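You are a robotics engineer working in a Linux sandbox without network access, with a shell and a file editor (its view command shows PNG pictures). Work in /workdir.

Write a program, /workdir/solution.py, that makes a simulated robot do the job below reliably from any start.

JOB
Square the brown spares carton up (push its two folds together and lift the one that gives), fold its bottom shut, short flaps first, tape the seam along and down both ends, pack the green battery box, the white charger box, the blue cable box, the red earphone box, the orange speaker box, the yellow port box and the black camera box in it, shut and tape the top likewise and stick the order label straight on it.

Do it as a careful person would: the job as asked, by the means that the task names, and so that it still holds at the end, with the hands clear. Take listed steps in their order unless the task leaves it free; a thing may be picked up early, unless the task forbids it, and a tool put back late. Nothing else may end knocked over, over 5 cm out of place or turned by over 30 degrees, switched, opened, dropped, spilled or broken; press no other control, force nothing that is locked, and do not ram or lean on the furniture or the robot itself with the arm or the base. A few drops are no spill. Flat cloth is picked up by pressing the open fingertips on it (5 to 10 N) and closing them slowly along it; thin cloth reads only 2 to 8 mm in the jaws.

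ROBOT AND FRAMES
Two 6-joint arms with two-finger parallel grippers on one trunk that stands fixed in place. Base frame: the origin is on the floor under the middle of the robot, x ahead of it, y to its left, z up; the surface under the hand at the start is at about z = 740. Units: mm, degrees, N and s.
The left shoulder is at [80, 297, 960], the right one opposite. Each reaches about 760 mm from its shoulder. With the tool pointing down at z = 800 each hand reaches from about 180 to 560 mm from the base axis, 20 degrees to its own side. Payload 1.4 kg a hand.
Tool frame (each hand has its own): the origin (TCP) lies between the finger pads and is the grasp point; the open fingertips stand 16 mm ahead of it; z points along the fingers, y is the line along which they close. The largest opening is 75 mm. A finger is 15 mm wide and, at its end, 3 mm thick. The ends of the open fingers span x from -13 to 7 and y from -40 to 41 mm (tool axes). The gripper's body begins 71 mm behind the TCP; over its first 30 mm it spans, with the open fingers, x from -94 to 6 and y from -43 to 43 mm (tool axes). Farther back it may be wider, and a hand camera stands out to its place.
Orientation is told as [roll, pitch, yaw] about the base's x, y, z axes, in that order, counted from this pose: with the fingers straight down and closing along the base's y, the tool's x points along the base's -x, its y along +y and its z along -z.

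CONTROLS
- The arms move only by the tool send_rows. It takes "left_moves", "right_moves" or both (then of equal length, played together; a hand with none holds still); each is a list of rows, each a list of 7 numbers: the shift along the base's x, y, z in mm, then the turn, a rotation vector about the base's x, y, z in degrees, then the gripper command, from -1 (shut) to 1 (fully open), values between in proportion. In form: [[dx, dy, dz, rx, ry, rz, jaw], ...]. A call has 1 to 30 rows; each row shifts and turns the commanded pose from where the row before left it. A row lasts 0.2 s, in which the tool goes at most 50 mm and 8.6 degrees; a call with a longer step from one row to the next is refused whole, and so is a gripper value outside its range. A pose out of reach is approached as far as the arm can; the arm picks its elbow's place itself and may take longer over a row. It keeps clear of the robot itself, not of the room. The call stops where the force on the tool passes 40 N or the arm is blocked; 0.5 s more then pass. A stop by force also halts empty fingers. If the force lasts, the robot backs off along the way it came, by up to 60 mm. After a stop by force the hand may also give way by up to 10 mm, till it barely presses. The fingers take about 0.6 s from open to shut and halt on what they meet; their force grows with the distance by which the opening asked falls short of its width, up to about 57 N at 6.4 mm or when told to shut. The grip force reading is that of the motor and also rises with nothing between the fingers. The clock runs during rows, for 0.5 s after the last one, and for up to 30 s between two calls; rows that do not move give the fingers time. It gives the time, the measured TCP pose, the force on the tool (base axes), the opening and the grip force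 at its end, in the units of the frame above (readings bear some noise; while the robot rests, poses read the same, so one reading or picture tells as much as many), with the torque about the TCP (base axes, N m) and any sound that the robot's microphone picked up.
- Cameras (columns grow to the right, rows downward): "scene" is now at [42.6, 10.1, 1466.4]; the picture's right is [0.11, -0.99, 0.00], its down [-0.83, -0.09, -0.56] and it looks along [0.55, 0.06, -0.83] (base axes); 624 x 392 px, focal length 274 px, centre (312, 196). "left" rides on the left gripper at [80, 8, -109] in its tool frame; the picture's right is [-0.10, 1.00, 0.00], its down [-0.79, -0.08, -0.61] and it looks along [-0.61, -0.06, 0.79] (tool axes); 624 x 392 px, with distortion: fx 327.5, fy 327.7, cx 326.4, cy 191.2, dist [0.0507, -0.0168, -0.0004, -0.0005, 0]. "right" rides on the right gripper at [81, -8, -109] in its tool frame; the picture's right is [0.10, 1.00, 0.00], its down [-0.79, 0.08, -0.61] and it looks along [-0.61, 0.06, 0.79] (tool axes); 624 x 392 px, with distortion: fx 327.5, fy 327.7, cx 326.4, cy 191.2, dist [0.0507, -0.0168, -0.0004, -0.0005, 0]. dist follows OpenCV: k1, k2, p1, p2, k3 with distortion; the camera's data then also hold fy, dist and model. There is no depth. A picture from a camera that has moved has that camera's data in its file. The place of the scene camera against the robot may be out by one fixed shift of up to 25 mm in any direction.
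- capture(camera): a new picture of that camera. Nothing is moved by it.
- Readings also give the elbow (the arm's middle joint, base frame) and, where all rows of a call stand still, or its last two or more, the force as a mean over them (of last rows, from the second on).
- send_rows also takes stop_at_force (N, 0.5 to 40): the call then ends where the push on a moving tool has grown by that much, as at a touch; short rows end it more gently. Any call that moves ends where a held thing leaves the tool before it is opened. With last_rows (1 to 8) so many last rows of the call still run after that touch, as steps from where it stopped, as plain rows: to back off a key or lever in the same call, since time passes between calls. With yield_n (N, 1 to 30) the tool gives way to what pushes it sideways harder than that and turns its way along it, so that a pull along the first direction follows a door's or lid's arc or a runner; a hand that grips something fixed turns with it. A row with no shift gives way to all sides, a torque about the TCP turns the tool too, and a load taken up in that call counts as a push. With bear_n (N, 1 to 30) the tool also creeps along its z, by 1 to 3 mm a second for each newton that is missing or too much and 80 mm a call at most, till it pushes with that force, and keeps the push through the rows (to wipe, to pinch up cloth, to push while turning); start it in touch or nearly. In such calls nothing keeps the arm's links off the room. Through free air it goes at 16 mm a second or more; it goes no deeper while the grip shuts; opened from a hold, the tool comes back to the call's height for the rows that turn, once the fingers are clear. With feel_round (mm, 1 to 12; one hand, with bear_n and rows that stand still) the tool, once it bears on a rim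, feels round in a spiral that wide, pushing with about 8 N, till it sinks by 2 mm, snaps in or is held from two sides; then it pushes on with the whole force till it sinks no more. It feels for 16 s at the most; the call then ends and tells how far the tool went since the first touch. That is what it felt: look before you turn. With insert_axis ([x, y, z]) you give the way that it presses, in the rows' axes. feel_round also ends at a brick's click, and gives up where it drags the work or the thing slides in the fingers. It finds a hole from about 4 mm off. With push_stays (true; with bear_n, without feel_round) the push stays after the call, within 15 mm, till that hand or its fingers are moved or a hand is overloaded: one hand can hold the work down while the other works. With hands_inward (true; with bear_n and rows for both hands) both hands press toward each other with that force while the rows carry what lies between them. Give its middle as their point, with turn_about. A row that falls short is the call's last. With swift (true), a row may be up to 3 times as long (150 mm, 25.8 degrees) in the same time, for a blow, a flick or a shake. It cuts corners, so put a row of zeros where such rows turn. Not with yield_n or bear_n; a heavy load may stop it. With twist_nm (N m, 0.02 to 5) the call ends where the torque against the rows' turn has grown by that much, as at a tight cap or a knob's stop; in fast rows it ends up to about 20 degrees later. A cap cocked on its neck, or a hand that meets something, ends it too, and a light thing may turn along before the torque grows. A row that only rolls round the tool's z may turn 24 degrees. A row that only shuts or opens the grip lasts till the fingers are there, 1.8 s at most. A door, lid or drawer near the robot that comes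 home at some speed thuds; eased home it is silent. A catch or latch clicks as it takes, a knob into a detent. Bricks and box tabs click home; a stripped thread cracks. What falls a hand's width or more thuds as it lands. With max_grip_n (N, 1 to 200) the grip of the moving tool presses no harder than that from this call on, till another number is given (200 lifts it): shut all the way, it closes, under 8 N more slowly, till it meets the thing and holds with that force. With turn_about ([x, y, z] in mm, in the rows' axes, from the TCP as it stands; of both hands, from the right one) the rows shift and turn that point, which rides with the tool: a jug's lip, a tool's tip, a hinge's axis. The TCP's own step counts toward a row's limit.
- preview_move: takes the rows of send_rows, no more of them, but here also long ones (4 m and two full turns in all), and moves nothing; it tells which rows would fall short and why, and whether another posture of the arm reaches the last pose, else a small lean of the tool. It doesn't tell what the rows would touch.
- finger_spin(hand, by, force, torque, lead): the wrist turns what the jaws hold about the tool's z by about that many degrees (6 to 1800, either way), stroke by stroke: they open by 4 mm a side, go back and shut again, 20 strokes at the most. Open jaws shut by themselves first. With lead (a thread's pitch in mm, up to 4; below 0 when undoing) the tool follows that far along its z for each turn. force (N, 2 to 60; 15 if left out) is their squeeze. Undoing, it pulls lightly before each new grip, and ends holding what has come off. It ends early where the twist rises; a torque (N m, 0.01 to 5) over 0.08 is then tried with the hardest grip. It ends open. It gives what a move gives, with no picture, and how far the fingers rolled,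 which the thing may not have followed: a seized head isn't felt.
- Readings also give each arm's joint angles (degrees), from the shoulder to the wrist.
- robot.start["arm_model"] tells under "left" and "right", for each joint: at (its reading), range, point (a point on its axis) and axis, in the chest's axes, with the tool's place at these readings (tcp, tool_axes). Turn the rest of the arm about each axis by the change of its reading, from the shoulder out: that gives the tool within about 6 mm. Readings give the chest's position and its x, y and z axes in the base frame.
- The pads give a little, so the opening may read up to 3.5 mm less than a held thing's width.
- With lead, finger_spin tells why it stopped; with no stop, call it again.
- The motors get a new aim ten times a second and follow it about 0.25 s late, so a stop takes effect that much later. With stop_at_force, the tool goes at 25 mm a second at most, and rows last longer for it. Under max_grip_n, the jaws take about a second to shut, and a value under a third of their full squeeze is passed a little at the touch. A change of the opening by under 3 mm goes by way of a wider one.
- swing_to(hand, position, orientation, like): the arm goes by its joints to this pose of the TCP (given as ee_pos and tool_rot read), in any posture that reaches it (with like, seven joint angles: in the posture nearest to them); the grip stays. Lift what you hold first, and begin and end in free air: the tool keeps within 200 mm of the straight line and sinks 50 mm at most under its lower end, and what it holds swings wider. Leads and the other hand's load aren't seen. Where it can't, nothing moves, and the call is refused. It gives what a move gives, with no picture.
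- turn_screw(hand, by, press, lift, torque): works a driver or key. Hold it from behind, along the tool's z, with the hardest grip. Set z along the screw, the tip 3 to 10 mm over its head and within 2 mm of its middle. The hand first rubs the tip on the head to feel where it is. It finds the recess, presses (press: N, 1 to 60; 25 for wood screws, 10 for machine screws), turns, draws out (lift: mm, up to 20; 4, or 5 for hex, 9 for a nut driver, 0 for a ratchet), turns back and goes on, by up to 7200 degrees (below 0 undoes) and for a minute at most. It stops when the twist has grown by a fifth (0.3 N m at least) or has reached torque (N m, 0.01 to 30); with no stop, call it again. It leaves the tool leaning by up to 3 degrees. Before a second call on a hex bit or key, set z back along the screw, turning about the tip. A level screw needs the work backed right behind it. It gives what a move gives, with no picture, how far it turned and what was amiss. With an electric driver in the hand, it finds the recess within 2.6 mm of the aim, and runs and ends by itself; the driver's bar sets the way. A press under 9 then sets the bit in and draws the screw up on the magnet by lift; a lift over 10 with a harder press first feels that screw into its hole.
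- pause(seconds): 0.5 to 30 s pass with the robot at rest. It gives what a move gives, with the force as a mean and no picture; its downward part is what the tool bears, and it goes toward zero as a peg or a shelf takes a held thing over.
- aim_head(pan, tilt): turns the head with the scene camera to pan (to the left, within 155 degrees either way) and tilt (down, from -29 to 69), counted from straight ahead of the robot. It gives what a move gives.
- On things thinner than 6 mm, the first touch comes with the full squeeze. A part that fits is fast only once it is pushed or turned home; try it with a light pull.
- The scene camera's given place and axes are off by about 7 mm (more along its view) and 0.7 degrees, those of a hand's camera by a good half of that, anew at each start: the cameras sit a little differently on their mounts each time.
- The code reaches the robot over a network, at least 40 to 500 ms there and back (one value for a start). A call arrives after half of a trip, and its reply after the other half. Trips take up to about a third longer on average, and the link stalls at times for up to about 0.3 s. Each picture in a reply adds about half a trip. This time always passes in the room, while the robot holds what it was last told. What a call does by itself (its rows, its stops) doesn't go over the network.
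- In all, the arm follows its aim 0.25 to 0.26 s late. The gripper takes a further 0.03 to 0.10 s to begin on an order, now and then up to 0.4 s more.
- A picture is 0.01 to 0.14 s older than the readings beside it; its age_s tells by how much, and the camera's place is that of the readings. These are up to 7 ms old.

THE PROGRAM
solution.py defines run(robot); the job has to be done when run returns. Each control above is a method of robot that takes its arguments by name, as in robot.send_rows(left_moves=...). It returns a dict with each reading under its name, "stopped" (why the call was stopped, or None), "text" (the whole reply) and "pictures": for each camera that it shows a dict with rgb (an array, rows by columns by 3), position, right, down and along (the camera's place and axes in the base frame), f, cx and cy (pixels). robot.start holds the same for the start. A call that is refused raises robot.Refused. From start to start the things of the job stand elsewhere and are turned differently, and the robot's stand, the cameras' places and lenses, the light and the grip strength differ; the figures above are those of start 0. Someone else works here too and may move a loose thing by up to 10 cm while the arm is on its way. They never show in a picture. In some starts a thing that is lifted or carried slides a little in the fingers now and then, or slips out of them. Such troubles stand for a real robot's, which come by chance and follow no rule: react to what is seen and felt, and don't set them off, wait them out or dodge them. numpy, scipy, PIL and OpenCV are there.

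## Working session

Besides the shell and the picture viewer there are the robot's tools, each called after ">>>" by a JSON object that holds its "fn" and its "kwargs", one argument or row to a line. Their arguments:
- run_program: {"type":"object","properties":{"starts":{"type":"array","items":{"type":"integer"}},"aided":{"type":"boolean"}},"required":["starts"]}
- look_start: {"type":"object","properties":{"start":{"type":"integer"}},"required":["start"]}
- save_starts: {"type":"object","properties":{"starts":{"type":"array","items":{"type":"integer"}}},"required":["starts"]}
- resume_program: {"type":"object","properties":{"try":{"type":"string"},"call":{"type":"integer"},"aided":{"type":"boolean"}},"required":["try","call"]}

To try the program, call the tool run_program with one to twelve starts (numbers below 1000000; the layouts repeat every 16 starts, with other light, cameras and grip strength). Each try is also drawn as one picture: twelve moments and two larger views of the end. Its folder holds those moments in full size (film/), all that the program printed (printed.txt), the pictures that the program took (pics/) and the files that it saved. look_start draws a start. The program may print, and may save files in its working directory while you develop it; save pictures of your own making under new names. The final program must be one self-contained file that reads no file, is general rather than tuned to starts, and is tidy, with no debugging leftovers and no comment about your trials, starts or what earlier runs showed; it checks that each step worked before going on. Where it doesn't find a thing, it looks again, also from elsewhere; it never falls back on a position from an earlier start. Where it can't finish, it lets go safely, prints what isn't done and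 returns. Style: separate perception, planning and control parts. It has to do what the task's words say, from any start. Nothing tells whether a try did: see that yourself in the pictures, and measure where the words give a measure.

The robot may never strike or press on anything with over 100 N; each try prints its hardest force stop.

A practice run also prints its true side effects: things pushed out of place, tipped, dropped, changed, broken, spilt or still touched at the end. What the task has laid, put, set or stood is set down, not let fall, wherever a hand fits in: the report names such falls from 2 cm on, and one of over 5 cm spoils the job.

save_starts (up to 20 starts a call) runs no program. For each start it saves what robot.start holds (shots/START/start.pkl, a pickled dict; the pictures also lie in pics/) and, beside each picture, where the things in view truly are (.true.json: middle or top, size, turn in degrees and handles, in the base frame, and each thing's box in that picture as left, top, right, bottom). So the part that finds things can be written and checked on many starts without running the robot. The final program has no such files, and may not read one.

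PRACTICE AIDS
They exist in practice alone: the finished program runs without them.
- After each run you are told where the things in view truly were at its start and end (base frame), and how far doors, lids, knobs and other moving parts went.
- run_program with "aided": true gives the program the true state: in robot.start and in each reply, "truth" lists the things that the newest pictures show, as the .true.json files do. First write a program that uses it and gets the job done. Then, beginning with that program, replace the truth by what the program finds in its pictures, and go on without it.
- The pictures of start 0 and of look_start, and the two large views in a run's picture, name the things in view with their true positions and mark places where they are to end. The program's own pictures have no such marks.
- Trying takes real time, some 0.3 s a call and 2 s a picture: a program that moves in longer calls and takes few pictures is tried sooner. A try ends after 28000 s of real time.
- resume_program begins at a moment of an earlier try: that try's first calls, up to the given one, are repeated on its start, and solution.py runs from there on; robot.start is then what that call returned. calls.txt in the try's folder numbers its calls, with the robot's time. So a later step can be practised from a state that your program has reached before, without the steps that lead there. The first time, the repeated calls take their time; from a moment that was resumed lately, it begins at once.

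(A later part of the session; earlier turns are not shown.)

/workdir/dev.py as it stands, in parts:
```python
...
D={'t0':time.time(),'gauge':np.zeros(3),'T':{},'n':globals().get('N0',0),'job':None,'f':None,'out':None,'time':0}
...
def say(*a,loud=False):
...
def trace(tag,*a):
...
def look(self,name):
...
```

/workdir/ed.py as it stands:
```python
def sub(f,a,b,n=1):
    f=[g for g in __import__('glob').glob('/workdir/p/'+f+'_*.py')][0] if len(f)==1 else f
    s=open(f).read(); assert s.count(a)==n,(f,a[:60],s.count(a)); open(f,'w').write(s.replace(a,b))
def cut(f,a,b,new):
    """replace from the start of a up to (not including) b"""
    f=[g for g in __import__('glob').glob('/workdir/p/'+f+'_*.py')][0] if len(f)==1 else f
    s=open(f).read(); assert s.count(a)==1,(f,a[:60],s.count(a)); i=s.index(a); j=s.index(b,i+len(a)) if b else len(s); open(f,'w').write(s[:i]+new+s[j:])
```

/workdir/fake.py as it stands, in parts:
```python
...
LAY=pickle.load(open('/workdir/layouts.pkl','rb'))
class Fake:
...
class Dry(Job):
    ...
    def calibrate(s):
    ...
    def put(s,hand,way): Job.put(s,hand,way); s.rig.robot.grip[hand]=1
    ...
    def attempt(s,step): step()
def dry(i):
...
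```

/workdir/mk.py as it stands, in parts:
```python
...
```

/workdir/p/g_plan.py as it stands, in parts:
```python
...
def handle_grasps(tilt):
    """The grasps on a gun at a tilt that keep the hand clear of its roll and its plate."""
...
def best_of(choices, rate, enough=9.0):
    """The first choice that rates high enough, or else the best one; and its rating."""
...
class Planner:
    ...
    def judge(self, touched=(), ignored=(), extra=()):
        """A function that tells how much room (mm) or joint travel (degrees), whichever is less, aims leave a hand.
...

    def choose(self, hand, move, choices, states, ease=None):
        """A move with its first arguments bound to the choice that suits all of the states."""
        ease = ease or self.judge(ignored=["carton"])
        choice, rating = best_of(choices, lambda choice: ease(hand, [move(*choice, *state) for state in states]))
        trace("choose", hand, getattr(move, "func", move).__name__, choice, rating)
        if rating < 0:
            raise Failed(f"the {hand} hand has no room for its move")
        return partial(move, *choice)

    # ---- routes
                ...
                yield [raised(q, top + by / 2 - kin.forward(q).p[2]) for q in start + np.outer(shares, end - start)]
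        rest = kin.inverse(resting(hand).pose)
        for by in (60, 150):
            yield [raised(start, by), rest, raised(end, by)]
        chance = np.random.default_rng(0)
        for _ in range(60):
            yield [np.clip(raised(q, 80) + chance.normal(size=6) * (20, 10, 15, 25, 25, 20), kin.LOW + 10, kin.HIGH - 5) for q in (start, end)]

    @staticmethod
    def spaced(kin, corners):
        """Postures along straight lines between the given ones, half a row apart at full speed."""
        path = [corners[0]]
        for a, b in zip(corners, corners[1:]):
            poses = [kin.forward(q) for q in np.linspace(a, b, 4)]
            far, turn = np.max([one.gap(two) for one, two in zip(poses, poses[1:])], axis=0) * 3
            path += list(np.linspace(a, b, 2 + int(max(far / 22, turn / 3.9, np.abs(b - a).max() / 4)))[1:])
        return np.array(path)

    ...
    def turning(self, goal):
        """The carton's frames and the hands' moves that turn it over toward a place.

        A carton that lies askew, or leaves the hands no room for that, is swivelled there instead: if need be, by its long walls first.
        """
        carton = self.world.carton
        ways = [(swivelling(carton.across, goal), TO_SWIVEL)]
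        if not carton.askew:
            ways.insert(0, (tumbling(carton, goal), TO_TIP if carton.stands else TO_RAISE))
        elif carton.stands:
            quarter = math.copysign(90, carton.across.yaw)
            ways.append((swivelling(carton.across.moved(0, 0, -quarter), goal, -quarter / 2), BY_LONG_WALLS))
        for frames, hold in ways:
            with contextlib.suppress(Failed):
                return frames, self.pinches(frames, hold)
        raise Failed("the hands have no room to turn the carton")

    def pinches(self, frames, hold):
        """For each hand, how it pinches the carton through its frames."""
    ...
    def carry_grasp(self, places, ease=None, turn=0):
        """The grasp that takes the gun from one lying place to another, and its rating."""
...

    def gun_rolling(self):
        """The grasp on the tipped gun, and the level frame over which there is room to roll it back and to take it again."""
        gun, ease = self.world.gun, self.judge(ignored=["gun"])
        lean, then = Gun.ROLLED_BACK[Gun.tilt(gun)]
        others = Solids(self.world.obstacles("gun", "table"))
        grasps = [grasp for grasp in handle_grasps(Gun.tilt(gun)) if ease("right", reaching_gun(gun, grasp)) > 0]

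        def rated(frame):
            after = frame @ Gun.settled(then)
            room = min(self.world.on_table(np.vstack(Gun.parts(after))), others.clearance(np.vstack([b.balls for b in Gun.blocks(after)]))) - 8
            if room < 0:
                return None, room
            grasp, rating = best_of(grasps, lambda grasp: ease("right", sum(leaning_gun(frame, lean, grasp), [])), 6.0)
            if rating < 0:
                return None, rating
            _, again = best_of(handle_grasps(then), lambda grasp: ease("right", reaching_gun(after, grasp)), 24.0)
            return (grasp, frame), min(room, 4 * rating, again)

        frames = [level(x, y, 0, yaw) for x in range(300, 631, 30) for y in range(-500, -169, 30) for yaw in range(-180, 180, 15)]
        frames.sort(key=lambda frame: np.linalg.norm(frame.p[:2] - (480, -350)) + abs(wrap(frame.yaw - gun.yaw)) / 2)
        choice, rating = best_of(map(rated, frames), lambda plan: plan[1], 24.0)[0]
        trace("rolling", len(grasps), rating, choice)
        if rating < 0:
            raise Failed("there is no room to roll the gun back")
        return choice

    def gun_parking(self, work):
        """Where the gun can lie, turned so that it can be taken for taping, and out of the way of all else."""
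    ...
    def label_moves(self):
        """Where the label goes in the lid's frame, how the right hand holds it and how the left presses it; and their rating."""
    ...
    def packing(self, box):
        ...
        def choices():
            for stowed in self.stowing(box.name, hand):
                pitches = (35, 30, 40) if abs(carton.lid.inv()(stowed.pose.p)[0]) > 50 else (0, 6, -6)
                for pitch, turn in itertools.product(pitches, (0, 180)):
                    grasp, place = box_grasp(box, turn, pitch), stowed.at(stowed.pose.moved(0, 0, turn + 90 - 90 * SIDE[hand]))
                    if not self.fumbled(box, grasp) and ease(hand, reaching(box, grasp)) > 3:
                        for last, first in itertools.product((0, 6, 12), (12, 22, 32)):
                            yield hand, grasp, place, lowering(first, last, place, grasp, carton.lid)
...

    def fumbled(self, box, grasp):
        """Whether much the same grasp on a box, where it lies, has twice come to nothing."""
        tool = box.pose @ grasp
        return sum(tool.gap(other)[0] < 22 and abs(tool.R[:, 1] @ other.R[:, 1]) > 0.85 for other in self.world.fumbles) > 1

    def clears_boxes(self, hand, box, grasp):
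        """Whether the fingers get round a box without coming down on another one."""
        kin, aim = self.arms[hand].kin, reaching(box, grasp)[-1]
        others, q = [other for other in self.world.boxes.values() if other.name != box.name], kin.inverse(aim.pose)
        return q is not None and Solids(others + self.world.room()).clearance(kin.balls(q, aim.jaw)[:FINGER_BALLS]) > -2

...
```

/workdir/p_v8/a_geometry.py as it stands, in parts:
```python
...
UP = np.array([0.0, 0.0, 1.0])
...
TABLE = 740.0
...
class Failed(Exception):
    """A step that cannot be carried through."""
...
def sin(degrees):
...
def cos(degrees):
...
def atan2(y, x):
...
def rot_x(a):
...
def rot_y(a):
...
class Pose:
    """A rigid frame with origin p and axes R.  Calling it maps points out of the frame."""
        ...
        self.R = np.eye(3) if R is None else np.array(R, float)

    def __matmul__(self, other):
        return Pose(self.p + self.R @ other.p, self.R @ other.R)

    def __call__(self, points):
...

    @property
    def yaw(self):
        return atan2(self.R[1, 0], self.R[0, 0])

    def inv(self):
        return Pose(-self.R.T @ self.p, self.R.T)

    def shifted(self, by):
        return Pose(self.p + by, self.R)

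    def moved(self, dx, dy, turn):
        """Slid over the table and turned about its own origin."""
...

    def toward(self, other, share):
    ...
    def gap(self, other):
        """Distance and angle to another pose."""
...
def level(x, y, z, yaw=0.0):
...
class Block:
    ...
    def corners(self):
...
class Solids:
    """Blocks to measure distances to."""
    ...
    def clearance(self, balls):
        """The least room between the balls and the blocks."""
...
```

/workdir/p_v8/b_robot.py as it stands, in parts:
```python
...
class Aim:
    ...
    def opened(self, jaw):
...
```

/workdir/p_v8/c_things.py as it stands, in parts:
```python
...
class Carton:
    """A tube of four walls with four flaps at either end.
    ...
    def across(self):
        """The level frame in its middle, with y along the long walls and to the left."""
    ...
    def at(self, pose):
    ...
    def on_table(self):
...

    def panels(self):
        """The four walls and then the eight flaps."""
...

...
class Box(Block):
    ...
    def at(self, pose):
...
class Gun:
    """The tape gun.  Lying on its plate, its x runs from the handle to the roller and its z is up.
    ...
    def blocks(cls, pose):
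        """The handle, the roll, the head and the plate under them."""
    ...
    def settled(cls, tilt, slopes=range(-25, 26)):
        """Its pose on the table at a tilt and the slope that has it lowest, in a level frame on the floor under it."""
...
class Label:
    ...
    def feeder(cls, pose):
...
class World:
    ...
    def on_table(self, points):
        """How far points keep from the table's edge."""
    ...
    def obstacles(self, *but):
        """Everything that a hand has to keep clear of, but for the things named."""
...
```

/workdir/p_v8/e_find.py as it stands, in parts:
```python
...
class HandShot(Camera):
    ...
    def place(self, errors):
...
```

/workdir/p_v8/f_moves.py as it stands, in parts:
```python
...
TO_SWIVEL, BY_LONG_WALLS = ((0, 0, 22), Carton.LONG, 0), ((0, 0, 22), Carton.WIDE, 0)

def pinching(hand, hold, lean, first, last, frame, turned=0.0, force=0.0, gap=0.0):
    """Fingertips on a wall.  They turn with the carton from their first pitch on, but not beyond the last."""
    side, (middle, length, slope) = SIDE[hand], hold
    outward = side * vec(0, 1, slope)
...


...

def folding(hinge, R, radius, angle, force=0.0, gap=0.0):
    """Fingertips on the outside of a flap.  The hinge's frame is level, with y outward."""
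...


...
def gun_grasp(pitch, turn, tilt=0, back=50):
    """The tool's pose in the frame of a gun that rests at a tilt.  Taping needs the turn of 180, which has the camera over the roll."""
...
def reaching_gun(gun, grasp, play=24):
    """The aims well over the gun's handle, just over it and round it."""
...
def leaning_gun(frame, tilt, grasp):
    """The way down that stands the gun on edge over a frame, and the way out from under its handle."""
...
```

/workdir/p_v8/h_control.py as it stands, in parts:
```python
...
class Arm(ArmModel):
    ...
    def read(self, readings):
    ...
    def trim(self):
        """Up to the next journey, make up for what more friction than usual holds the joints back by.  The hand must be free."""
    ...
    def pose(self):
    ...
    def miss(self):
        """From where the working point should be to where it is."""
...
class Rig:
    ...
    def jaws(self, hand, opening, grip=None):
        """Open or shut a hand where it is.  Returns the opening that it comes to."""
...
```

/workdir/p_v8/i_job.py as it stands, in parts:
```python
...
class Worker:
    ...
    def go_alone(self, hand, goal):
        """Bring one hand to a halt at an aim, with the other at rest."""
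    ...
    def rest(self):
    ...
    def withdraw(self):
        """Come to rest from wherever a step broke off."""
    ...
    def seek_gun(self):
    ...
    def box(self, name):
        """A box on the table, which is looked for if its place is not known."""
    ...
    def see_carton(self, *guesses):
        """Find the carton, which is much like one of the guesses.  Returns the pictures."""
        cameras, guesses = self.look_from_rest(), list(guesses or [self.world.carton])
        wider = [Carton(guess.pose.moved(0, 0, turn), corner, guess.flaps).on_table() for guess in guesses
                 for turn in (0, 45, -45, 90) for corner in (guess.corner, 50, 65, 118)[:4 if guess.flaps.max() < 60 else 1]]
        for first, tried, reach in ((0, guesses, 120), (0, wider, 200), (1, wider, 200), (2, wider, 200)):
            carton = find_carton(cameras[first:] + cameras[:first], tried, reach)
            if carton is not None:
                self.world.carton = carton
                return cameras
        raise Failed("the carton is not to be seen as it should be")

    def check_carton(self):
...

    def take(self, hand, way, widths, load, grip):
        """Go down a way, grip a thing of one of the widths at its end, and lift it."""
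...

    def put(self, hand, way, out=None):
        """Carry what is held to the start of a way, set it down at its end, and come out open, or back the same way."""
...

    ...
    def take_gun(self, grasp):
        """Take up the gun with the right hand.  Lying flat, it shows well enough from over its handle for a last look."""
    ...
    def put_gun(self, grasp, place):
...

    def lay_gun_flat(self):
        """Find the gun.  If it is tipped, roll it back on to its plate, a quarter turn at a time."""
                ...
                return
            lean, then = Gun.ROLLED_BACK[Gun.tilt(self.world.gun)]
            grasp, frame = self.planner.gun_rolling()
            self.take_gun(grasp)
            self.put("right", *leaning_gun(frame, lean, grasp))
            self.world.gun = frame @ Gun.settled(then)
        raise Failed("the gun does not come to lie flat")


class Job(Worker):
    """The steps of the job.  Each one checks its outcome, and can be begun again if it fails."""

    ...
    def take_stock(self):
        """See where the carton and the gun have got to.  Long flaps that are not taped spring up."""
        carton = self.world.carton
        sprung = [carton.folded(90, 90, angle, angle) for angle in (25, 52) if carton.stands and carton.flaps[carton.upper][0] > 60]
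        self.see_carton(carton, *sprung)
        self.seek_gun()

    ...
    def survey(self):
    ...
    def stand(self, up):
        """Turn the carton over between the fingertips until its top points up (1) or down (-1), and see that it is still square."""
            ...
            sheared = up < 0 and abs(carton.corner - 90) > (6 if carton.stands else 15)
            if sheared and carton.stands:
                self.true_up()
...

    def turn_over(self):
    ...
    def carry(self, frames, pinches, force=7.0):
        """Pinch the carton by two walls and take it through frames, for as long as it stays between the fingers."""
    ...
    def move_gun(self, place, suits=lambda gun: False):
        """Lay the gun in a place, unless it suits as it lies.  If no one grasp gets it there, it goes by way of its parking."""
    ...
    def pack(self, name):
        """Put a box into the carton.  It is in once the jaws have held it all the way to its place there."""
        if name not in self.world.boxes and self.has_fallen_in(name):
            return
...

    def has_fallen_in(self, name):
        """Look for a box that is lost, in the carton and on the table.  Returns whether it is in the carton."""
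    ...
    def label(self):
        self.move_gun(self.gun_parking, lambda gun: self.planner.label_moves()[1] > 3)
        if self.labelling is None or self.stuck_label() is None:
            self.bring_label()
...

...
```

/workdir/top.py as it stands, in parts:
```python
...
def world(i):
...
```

```bash
cd /workdir && cat > e1.py <<'E'
from ed import *
# fumbles by tool pose
sub('g','self.fumbled(box, grasp)','self.fumbled(box.pose @ grasp)',2)
cut('g','''    def fumbled(self, box, grasp):''','''    def clears_boxes''','')
sub('g','''    def choose(self, hand, move''','''    def fumbled(self, tool):
        """Whether a grasp with the tool in much this pose has twice come to nothing."""
        return sum(tool.gap(other)[0] < 22 and abs(tool.R[:, 1] @ other.R[:, 1]) > 0.85 for other in self.world.fumbles) > 1

    def choose(self, hand, move''')
# dragging the gun
sub('g','''    def gun_rolling(self):
        """The grasp on the tipped gun, and the level frame over which there is room to roll it back and to take it again."""
''','''    def can_take_gun(self, grasp):
        gun = self.world.gun
        return not self.fumbled(gun @ grasp) and self.judge(ignored=["gun"])("right", reaching_gun(gun, grasp)) > -4

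    def gun_dragging(self):
        """A grasp toward the end of the gun's handle, and the places through which it draws the gun into the open; or None."""
        gun, tilt, ease = self.world.gun, Gun.tilt(self.world.gun), self.judge(ignored=["gun"])
        beside_body, others = self.judge(ignored=["gun"], extra=Gun.blocks(gun)[1:]), Solids(self.world.obstacles("gun", "table"))
        grasps = [gun_grasp(pitch, turn, tilt, back) for back in (85, 110, 135) for pitch in (20, 0, 40, -20, -40) for turn in (0, 180)]
        grasps = [grasp for grasp in grasps if not self.fumbled(gun @ grasp) and beside_body("right", reaching_gun(gun, grasp)) > 3]
        lifts = handle_grasps(tilt) if tilt else [gun_grasp(20, turn) for turn in (0, 180)]

        def room(place):
            return min(others.clearance(np.vstack([block.balls for block in Gun.blocks(place)])), self.world.on_table(place.p) - 70)
        least = min(room(gun), 12) - 4
        moves = itertools.product(range(-120, 121, 30), range(-120, 121, 30), range(-40, 41, 20))
        for move in sorted(moves, key=np.linalg.norm)[1:] if grasps else ():
            places = [gun.toward(gun.moved(*move), share) for share in np.linspace(0, 1, 6)]
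            if room(places[-1]) > 12 and min(map(room, places)) > least and any(ease("right", reaching_gun(places[-1], lift)) > 10 for lift in lifts):
                grasp, rating = best_of(grasps, lambda grasp: ease("right", [aim for place in places for aim in reaching_gun(place, grasp)]))
                if rating > 2:
                    return grasp, places
        return None

    def gun_rolling(self):
        """The grasp on the tipped gun, and the level frame over which there is room to roll it back and to take it again; or None."""
''')
sub('g','''        grasps = [grasp for grasp in handle_grasps(Gun.tilt(gun)) if ease("right", reaching_gun(gun, grasp)) > 0]
''','''        grasps = [grasp for grasp in handle_grasps(Gun.tilt(gun)) if not self.fumbled(gun @ grasp) and ease("right", reaching_gun(gun, grasp)) > 0]
''')
sub('g','''        if rating < 0:
            raise Failed("there is no room to roll the gun back")
        return choice
''','''        return choice if rating >= 0 else None
''')
cut('i','''    def take(self, hand, way, widths, load, grip):''','''    def put(self''','''    def grip(self, hand, way, widths, force):
        """Go down a way and grip a thing of one of the widths at its end."""
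        self.rig.move(speed=70, rest=2, **{hand: way[:-1]})
        trace("over", hand)
        self.arms[hand].trim()
        self.rig.move(speed=25, rest=1, **{hand: way[-1]})
        if self.arms[hand].miss[2] > 13 or np.abs(np.subtract(widths, self.rig.jaws(hand, 0.0, force))).min() > 6:
            self.world.fumbles.append(way[-1].pose)
            self.rig.jaws(hand, way[-1].jaw)
            raise Failed(f"the {hand} hand has missed its grasp")
        trace("took", hand, widths)

    def take(self, hand, way, widths, load, force):
        """Grip a thing at the end of a way, and lift it."""
        self.grip(hand, way, widths, force)
        self.arms[hand].load, self.taken_from[hand] = load, way
        self.rig.move(speed=90, **{hand: [way[-1].shifted(UP * 15).opened(0), way[0].opened(0)]})

''')
sub('i','''    def lay_gun_flat(self):''','''    def drag_gun(self):
        """Draw the gun out from where it cannot be taken up.  Returns whether there was any way to."""
        plan = self.planner.gun_dragging()
        trace("dragging", plan and plan[1][::5])
        if plan:
            grasp, places = plan
            ways = [reaching_gun(place, grasp) for place in places]
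            self.go_alone("right", ways[0][0])
            self.grip("right", ways[0], Gun.HANDLE[1:] - 2, self.FULL_GRIP)
            self.rig.move(speed=50, turn=20, right=[way[-1].shifted(UP * 4).opened(0) for way in ways])
            self.rig.move(rest=3, right=[ways[-1][-1].opened(0), ways[-1][-1]])
            self.world.gun = places[-1]
            self.rig.move(speed=70, right=ways[-1][::-1])
        return plan is not None

    def lay_gun_flat(self):''')
sub('i','''            lean, then = Gun.ROLLED_BACK[Gun.tilt(self.world.gun)]
            grasp, frame = self.planner.gun_rolling()
            self.take_gun(grasp)
            self.put("right", *leaning_gun(frame, lean, grasp))
            self.world.gun = frame @ Gun.settled(then)
''','''            lean, then = Gun.ROLLED_BACK[Gun.tilt(self.world.gun)]
            plan = self.planner.gun_rolling()
            if plan:
                grasp, frame = plan
                self.take_gun(grasp)
                self.put("right", *leaning_gun(frame, lean, grasp))
                self.world.gun = frame @ Gun.settled(then)
            elif not self.drag_gun():
                raise Failed("there is no room to roll the gun back")
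''')
sub('i','''            self.take_gun(grasp)
            self.put_gun(grasp, stop)
''','''            if self.planner.can_take_gun(grasp) or not self.drag_gun():
                self.take_gun(grasp)
                self.put_gun(grasp, stop)
''')
sub('i','''        self.move_gun(self.gun_parking, lambda gun: self.planner.label_moves()[1] > 3)
''','''        with contextlib.suppress(Failed):
            self.attempt(partial(self.move_gun, self.gun_parking, lambda gun: self.planner.label_moves()[1] > 3))
''')
# a carton that has fallen over is not packed
sub('i','''        if name not in self.world.boxes and self.has_fallen_in(name):''','''        if self.world.carton.pose.R[2, 2] < 0.99:
            raise Failed("the carton has fallen over")
        if name not in self.world.boxes and self.has_fallen_in(name):''')
# the leaning carton
sub('c','''    @property
    def askew(self):''','''    @property
    def lean(self):
        """By how much the standing carton leans."""
        return atan2(np.linalg.norm(self.pose.R[:2, 2]), abs(self.pose.R[2, 2])) * self.stands

    @property
    def askew(self):''')
sub('c','''    @staticmethod
    def leaflet(''','''    def propped(self, carton, lean):
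        """A standing carton that has sunk against the robot's plate, with its foot on the table or over the table's edge."""
        R, half = rot_y(-lean), carton.pose.p[2] - TABLE
        plate, edge = self.PLATE.corners.max(axis=0), self.table.p - (self.TABLE_SIZE[0] / 2, 0, 0)
        down_wall = min((plate[2] - TABLE) / cos(lean), 1e3) if plate[0] + (plate[2] - TABLE) * sin(lean) / cos(lean) > edge[0] else (plate - edge) @ R[:, 2]
        middle = plate + R @ (Carton.WIDE / 2 + Carton.CARD, carton.pose.p[1] - plate[1], half - down_wall)
        return carton.at(Pose(middle, R) @ carton.across.inv() @ carton.pose)

    @staticmethod
    def leaflet(''')
sub('c','''        down_wall = min((plate[2] - TABLE) / cos(lean), 1e3) if plate[0] + (plate[2] - TABLE) * sin(lean) / cos(lean) > edge[0] else (plate - edge) @ R[:, 2]
''','''        down_wall = max((plate[2] - TABLE) / cos(lean), (plate - edge) @ R[:, 2])
''')
sub('f','''def folding(hinge''','''def straightening(carton, goal):
    """The frames of a carton that leans toward the robot, as it is lifted over the table's edge and set up in a place."""
    start, upright = carton.across, Pose(R=rot_y(carton.lean))
    end = level(*goal[:2], carton.at(start @ upright @ start.inv() @ carton.pose).on_table().pose.p[2]) @ upright
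    return [(start.toward(end, share).shifted(UP * lift), 0)
            for share, lift in ((0, 0), (0.05, 12), (0.2, 32), (0.4, 40), (0.6, 34), (0.8, 22), (1, 7), (1, -1))]


def folding(hinge''')
sub('g','''        if not carton.askew:
            ways.insert''','''        if carton.lean > 5:
            ways = [(straightening(carton, goal), hold) for hold in TO_STRAIGHTEN]
        elif not carton.askew:
            ways.insert''')
sub('g','''if need be, by its long walls first.
''','''if need be, by its long walls first.
        One that leans is set straight.
''')
sub('f','''

def pinching(''','''TO_STRAIGHTEN = [((ahead, 0, 22), Carton.LONG, 0) for ahead in (0, 25, 50)]


def pinching(''')
sub('i','''        for first, tried, reach in ((0, guesses, 120), (0, wider, 200), (1, wider, 200), (2, wider, 200)):
''','''        wider += [self.world.propped(guess, lean) for guess in guesses[:1] if guess.stands for lean in range(20, 59, 6)]
        for first, tried, reach in ((0, guesses, 120), (0, wider, 200), (1, wider, 200), (2, wider, 200)):
''')
sub('i','''            if sheared and carton.stands:''','''            if carton.lean > 5:
                self.turn_over()
            elif sheared and carton.stands:''')
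sub('c','R, half = rot_y(-lean), carton.pose.p[2] - TABLE','upright = carton.at(level(0, 0, 0) @ Pose(R=rot_y(carton.lean)) @ carton.across.inv() @ carton.pose)\n        R, half = rot_y(-lean), upright.on_table().pose.p[2] - TABLE')
sub('c','carton.at(Pose(middle, R) @ carton.across.inv() @ carton.pose)','carton.at(Pose(middle, R) @ upright.pose)')
sub('c','carton.at(level(0, 0, 0) @ Pose(R=','carton.at(Pose(R=')
E
PYTHONPATH=. python3 e1.py; grep -n "def best_of" -A14 p/*.py | cut -d- -f3-; grep -n "def moved" -A5 p/a_geometry.py; cat > g1.py <<'E'
exec(open('/workdir/fake.py').read().split("def dry(i):")[0])
def job(i):
    r=Fake(i); r.grip['left']=1; j=r.job=Dry(r); j.L=LAY[i]; j.seed=i; D['n']=0; D['job']=j
    with contextlib.redirect_stdout(io.StringIO()): j.calibrate(); j.survey()
    return j
j=job(6); W=j.world; P=j.planner; W.boxes={}; W.carton=Carton(level(423,25,TABLE+Carton.LID,-28),flaps=[90]*8); W.gun=level(554,-335,769,93)
print([P.carry_grasp([W.gun],turn=t)[1] for t in (0,180)],P.label_moves()[1]); t=time.time(); p=P.gun_dragging(); print(p and (p[0].p,p[0].R[:,2],p[1][-1].p,p[1][-1].yaw),time.time()-t)
j=job(0); W=j.world; P=j.planner; W.boxes={}; W.carton=Carton(level(438,-20,TABLE+Carton.LID,-31),flaps=[90]*8)
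for tilt in (0,90,-90):
    W.gun=level(357,-408,0,10)@Gun.settled(tilt); t=time.time(); p=P.gun_dragging(); print(tilt,P.carry_grasp([W.gun])[1],p and (p[0].p,p[0].R[:,2],p[1][-1].p,p[1][-1].yaw),time.time()-t)
for i in (2,7,3,5):
  j=job(i); W=j.world; P=j.planner
  if i!=2: W.boxes={}
  else: del W.boxes['yellow']
  st=Carton(level(440,20,0,90)@Pose(R=rot_x(180))).on_table()
  for lean in (26,35,54):
    W.carton=W.propped(st,lean)
    try: f,p=P.turning(j.work.p); r=p['left'].args[1:]
    except Failed as e: r=e
    print(i,lean,W.carton.pose.p,round(W.carton.lean),r)
E
OMP_NUM_THREADS=1 timeout 300 python3 g1.py
```

```text
p/g_plan.py:22:def best_of(choices, rate, enough=9.0):
    """The first choice that rates high enough, or else the best one; and its rating."""
    best = (None, -np.inf)
    for choice in choices:
        rating = rate(choice)
        if rating > best[1]:
            best = (choice, rating)
        if rating >= enough:
            break
    return best


class Planner:
    """Chooses how each move is made, so that the joints reach and nothing is hit."""

116:    def moved(self, dx, dy, turn):
117-        """Slid over the table and turned about its own origin."""
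118-        return Pose(self.p + (dx, dy, 0), rot_z(turn) @ self.R)
119-
120-    def toward(self, other, share):
121-        turn = to_rotvec(other.R @ self.R.T)
[np.float64(-21.239214888208764), -111.0] -4.768378827885044
None 0.008132457733154297
0 20.64359637412086 (array([-85., -18.,  -3.]), array([ 0.3,  0. , -0.9]), array([ 387., -408.,  769.]), 10.0) 0.028386592864990234
90 -57.83715330252892 (array([-110.,  -21.,   -0.]), array([ 0.3, -0.9, -0. ]), array([ 387. , -408. ,  791.4]), 29.999999999999996) 0.041722774505615234
-90 -28.40465531295581 (array([-110.,  -15.,   -0.]), array([ 0.,  1., -0.]), array([ 387. , -408. ,  787.4]), 29.999999999999996) 0.043822288513183594
#24 94s choose left pinching (((0 0 22) 240 0) 37 -20 -20) 12
#24 94s choose right pinching (((0 0 22) 240 0) 37 -20 -20) 16
2 26 [265.5  20.  873.9] 26 (((0, 0, 22), 240.0, 0), 37, -20, -20)
#24 94s choose left pinching (((0 0 22) 240 0) 37 -35 -35) 11
#24 94s choose right pinching (((0 0 22) 240 0) 37 -35 -35) 20
2 35 [268.8  20.  883.5] 35 (((0, 0, 22), 240.0, 0), 37, -35, -35)
#24 94s choose left pinching (((0 0 22) 240 0) 30 -50 -50) 9
#24 94s choose right pinching (((0 0 22) 240 0) 30 -50 -50) 9
2 54 [295.6  20.  891.2] 54 (((0, 0, 22), 240.0, 0), 30, -50, -50)
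#24 94s choose left pinching (((0 0 22) 240 0) 24 -35 -35) 12
#24 94s choose right pinching (((0 0 22) 240 0) 24 -35 -35) 14
7 26 [275.1  20.  854.2] 26 (((0, 0, 22), 240.0, 0), 24, -35, -35)
#24 94s choose left pinching (((0 0 22) 240 0) 30 -35 -35) 10
#24 94s choose right pinching (((0 0 22) 240 0) 30 -35 -35) 8
7 35 [285.2  20.  860. ] 35 (((0, 0, 22), 240.0, 0), 30, -35, -35)
#24 94s choose left pinching (((0 0 22) 240 0) 37 -50 -50) 3
#24 94s choose right pinching (((0 0 22) 240 0) 37 -50 -50) -21
#24 94s choose left pinching (((25 0 22) 240 0) 37 -65 -65) -15
#24 94s choose left pinching (((50 0 22) 240 0) 37 -65 -65) 7
#24 94s choose right pinching (((50 0 22) 240 0) 37 -65 -65) 9
7 54 [295.6  20.  891.2] 54 (((50, 0, 22), 240.0, 0), 37, -65, -65)
#24 94s choose left pinching (((0 0 22) 240 0) 37 -20 -20) 13
#24 94s choose right pinching (((0 0 22) 240 0) 37 -20 -20) 15
3 26 [255.9  20.  893.6] 26 (((0, 0, 22), 240.0, 0), 37, -20, -20)
#24 94s choose left pinching (((0 0 22) 240 0) 37 -20 -20) 7
#24 94s choose right pinching (((0 0 22) 240 0) 37 -35 -35) 14
3 35 [256.   20.  901.8] 35 (((0, 0, 22), 240.0, 0), 37, -20, -20)
#24 94s choose left pinching (((0 0 22) 240 0) 30 -50 -50) 9
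#24 94s choose right pinching (((0 0 22) 240 0) 30 -50 -50) 9
3 54 [295.6  20.  891.2] 54 (((0, 0, 22), 240.0, 0), 30, -50, -50)
#24 96s choose left pinching (((0 0 22) 240 0) 37 -20 -20) 10
#24 96s choose right pinching (((0 0 22) 240 0) 37 -20 -20) 15
5 26 [252.5  20.  900.6] 26 (((0, 0, 22), 240.0, 0), 37, -20, -20)
#24 96s choose left pinching (((0 0 22) 240 0) 37 -20 -20) 7
#24 96s choose right pinching (((0 0 22) 240 0) 37 -35 -35) 14
5 35 [256.   20.  901.8] 35 (((0, 0, 22), 240.0, 0), 37, -20, -20)
#24 96s choose left pinching (((0 0 22) 240 0) 30 -50 -50) 9
#24 96s choose right pinching (((0 0 22) 240 0) 30 -50 -50) 9
5 54 [295.6  20.  891.2] 54 (((0, 0, 22), 240.0, 0), 30, -50, -50)
```

```bash
cd /workdir && cat > g2.py <<'E'
exec(open('/workdir/g1.py').read().split("print([P.carry")[0])
ease=P.judge(ignored=['gun']); e2=P.judge(ignored=['gun'],extra=Gun.blocks(W.gun)[1:])
for roll in (0,-15,15,-28,28):
  for back in (85,110,135):
    print(roll,back,[(round(ease('right',reaching_gun(W.gun,g))),round(e2('right',reaching_gun(W.gun,g)))) for g in [gun_grasp(p,0,roll,back) for p in (40,20,0,-20)]],[round(e2('right',reaching_gun(W.gun,g))) for g in [gun_grasp(p,180,roll,back) for p in (40,20,0,-20)]])
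print(j.gun_parking.p,j.gun_parking.yaw)
E
OMP_NUM_THREADS=1 timeout 300 python3 g2.py
```

```text
0 85 [(-111, -111), (-111, -111), (-21, -21), (-11, -11)] [-111, -111, -111, -21]
0 110 [(-111, -111), (-111, -111), (-21, -21), (-12, -12)] [-111, -111, -111, -21]
0 135 [(-111, -111), (-111, -111), (-111, -111), (-14, -14)] [-111, -111, -111, -111]
-15 85 [(-111, -111), (-111, -111), (-111, -111), (-111, -111)] [-111, -111, -111, -111]
-15 110 [(-111, -111), (-111, -111), (-111, -111), (-111, -111)] [-111, -111, -111, -111]
-15 135 [(-111, -111), (-111, -111), (-111, -111), (-111, -111)] [-111, -111, -111, -111]
15 85 [(-26, -26), (-23, -23), (-1, -1), (-3, -15)] [-111, -21, 9, 13]
15 110 [(-111, -111), (-48, -48), (-13, -13), (-3, -6)] [-111, -111, -16, 17]
15 135 [(-111, -111), (-73, -73), (-38, -38), (-7, -7)] [-111, -111, -41, -8]
-28 85 [(-111, -111), (-111, -111), (-111, -111), (-111, -111)] [-111, -111, -111, -111]
-28 110 [(-111, -111), (-111, -111), (-111, -111), (-111, -111)] [-111, -111, -111, -111]
-28 135 [(-111, -111), (-111, -111), (-111, -111), (-111, -111)] [-111, -111, -111, -111]
28 85 [(-29, -29), (-24, -24), (9, 3), (1, -17)] [-111, -48, 9, 23]
28 110 [(-32, -32), (-49, -49), (-15, -15), (4, -17)] [-111, -76, -16, 16]
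28 135 [(-36, -36), (-74, -74), (-40, -40), (-3, -9)] [-111, -103, -43, -9]
[ 360. -305.  769.] 68.0
```

```bash
cd /workdir && cat > e1.py <<'E'
from ed import *
sub('g','''        grasps = [gun_grasp(pitch, turn, tilt, back) for back in (85, 110, 135) for pitch in (20, 0, 40, -20, -40) for turn in (0, 180)]
''','''        grasps = [gun_grasp(pitch, turn, tilt + roll, back)
                  for roll, back, pitch, turn in itertools.product((0, 14, -14, 26, -26), (85, 110, 135), (20, 0, 40, -20, -40), (0, 180))]
''')
sub('g','''for aim in reaching_gun(place, grasp)]))
                if rating > 2:''','''for aim in reaching_gun(place, grasp)]), 5.0)
                if rating > 2:''')
sub('g','''            if room(places[-1]) > 12 and min(map(room, places)) > least and any(ease("right", reaching_gun(places[-1], lift)) > 10 for lift in lifts):
                grasp, rating = best_of(grasps, lambda grasp: ease("right", [aim for place in places for aim in reaching_gun(place, grasp)]), 5.0)
''','''            if room(places[-1]) > 12 and min(map(room, places)) > least and any(reach(lift, places[-1:]) > 10 for lift in lifts):
                grasp, rating = best_of(grasps, lambda grasp: reach(grasp, places), 5.0)
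''')
sub('g','''        def room(place):
            return min(others''','''        def reach(grasp, places):
            return ease("right", [aim for place in places for aim in reaching_gun(place, grasp)])

        def room(place):
            return min(others''')
sub('i','''            if carton.lean > 5:
                self.turn_over()
            elif sheared and carton.stands:''','''            if sheared and carton.stands:''')
sub('i','''                self.world.carton = carton
                return cameras''','''                self.world.carton = carton
                if carton.lean > 5:
                    raise Failed("the carton leans on the robot")
                return cameras''')
sub('i','''Long flaps that are not taped spring up."""
''','''Long flaps that are not taped spring up."""
        if self.world.carton.lean > 5:
            self.turn_over()
''')
sub('i','Carton(guess.pose.moved(0, 0, turn), corner','Carton(guess.straight().pose.moved(0, 0, turn), corner')
sub('i','self.world.propped(guess, lean)','self.world.propped(guess.straight(), lean)')
sub('c','''    def panels(self):''','''    def straight(self):
        """On the table, without any lean toward the robot."""
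        return self.at(self.across @ Pose(R=rot_y(self.lean)) @ self.across.inv() @ self.pose).on_table()

    def panels(self):''')
cut('c','        upright = carton.at(Pose(R=','        plate, edge =','        R, half = rot_y(-lean), carton.pose.p[2] - TABLE\n')
sub('c','Pose(middle, R) @ upright.pose','Pose(middle, R) @ carton.across.inv() @ carton.pose')
cut('f','    start, upright = carton.across','    return [(start.toward','    start, end = carton.across, Pose((*goal[:2], carton.straight().pose.p[2]), rot_y(carton.lean))\n')
E
PYTHONPATH=. python3 e1.py; OMP_NUM_THREADS=1 timeout 300 python3 g1.py | grep -v choose | head -9; grep -n "after" dev.py; cat > x7.py <<'E'
def after(job):
    W,P=job.world,job.planner
    def lean():
        st=W.carton
        if W.table.p[0]<600: ln=54
        else: ln=36
        le=W.propped(st,ln); fr=straightening(le,st.pose.p)
        fr=[(f@Pose(R=rot_y(-ln)),0) for f,_ in fr[::-1]]; fr[0]=(st.across,0)
        job.carry(fr,P.pinches(fr,TO_SWIVEL)); job.rest(); job.look('scene'); say('leant',loud=True)
    def wedge():
        job.seek_gun(); ease=P.judge(ignored=['gun']); others=Solids(W.obstacles('gun','table'))
        job.move_gun(job.gun_parking); gun=W.gun
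        for yaw,dx,dy in itertools.product((93,80,105),range(-80,-130,-6),(0,15,-15,30)):
            end=level(W.feeder.p[0]+dx,W.feeder.p[1]+dy,769,yaw)
            if P.carry_grasp([end])[1]>-6 or others.clearance(np.vstack([b.balls for b in Gun.blocks(end)]))<-2: continue
            places=[gun.toward(end,s) for s in np.linspace(0,1,8)]
            for g in [gun_grasp(p,t,r,b) for r in (0,14,26) for b in (85,110) for p in (0,-20,20) for t in (0,180)]:
                if ease('right',[a for p in places for a in reaching_gun(p,g)])>2:
                    P.gun_dragging=lambda:(g,places); job.drag_gun(); del P.gun_dragging; say('wedged',loud=True); return
        say('cannot wedge',loud=True)
    for f,g in ((lean,lambda:(job.see_carton(),job.stand(-1))),(wedge,lambda:job.move_gun(job.gun_parking))):
        try: f()
        except Exception as e: trace('failed',e); job.withdraw()
        try: job.attempt(g); say('RECOVERED',loud=True)
        except Exception as e: say('NOT RECOVERED',loud=True)
E
python3 mk.py last=4 limit=900 extra=x7.py
```

```text
[np.float64(-21.239214888208764), -111.0] -4.768378827885044
(array([-85. , -18.7,  -2.9]), array([ 0. , -0.2, -1. ]), array([ 494., -335.,  769.]), 93.0) 0.06328368186950684
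0 20.64359637412086 (array([-85., -18.,  -3.]), array([ 0.3,  0. , -0.9]), array([ 387., -408.,  769.]), 10.0) 0.05932021141052246
90 -57.83715330252892 (array([-85., -21.,  -0.]), array([ 0.6, -0.8, -0. ]), array([ 387. , -408. ,  791.4]), 29.999999999999996) 0.07766294479370117
-90 -28.40465531295581 (array([-85., -15.,  -0.]), array([ 0.3,  0.9, -0. ]), array([ 387. , -408. ,  787.4]), 29.999999999999996) 0.07989692687988281
2 26 [265.5  20.  873.9] 26 (((0, 0, 22), 240.0, 0), 37, -20, -20)
2 35 [268.8  20.  883.5] 35 (((0, 0, 22), 240.0, 0), 37, -35, -35)
2 54 [295.6  20.  891.2] 54 (((0, 0, 22), 240.0, 0), 30, -50, -50)
7 26 [275.1  20.  854.2] 26 (((0, 0, 22), 240.0, 0), 24, -35, -35)
114:            if 'after' in globals(): after(job)
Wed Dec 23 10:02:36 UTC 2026
```

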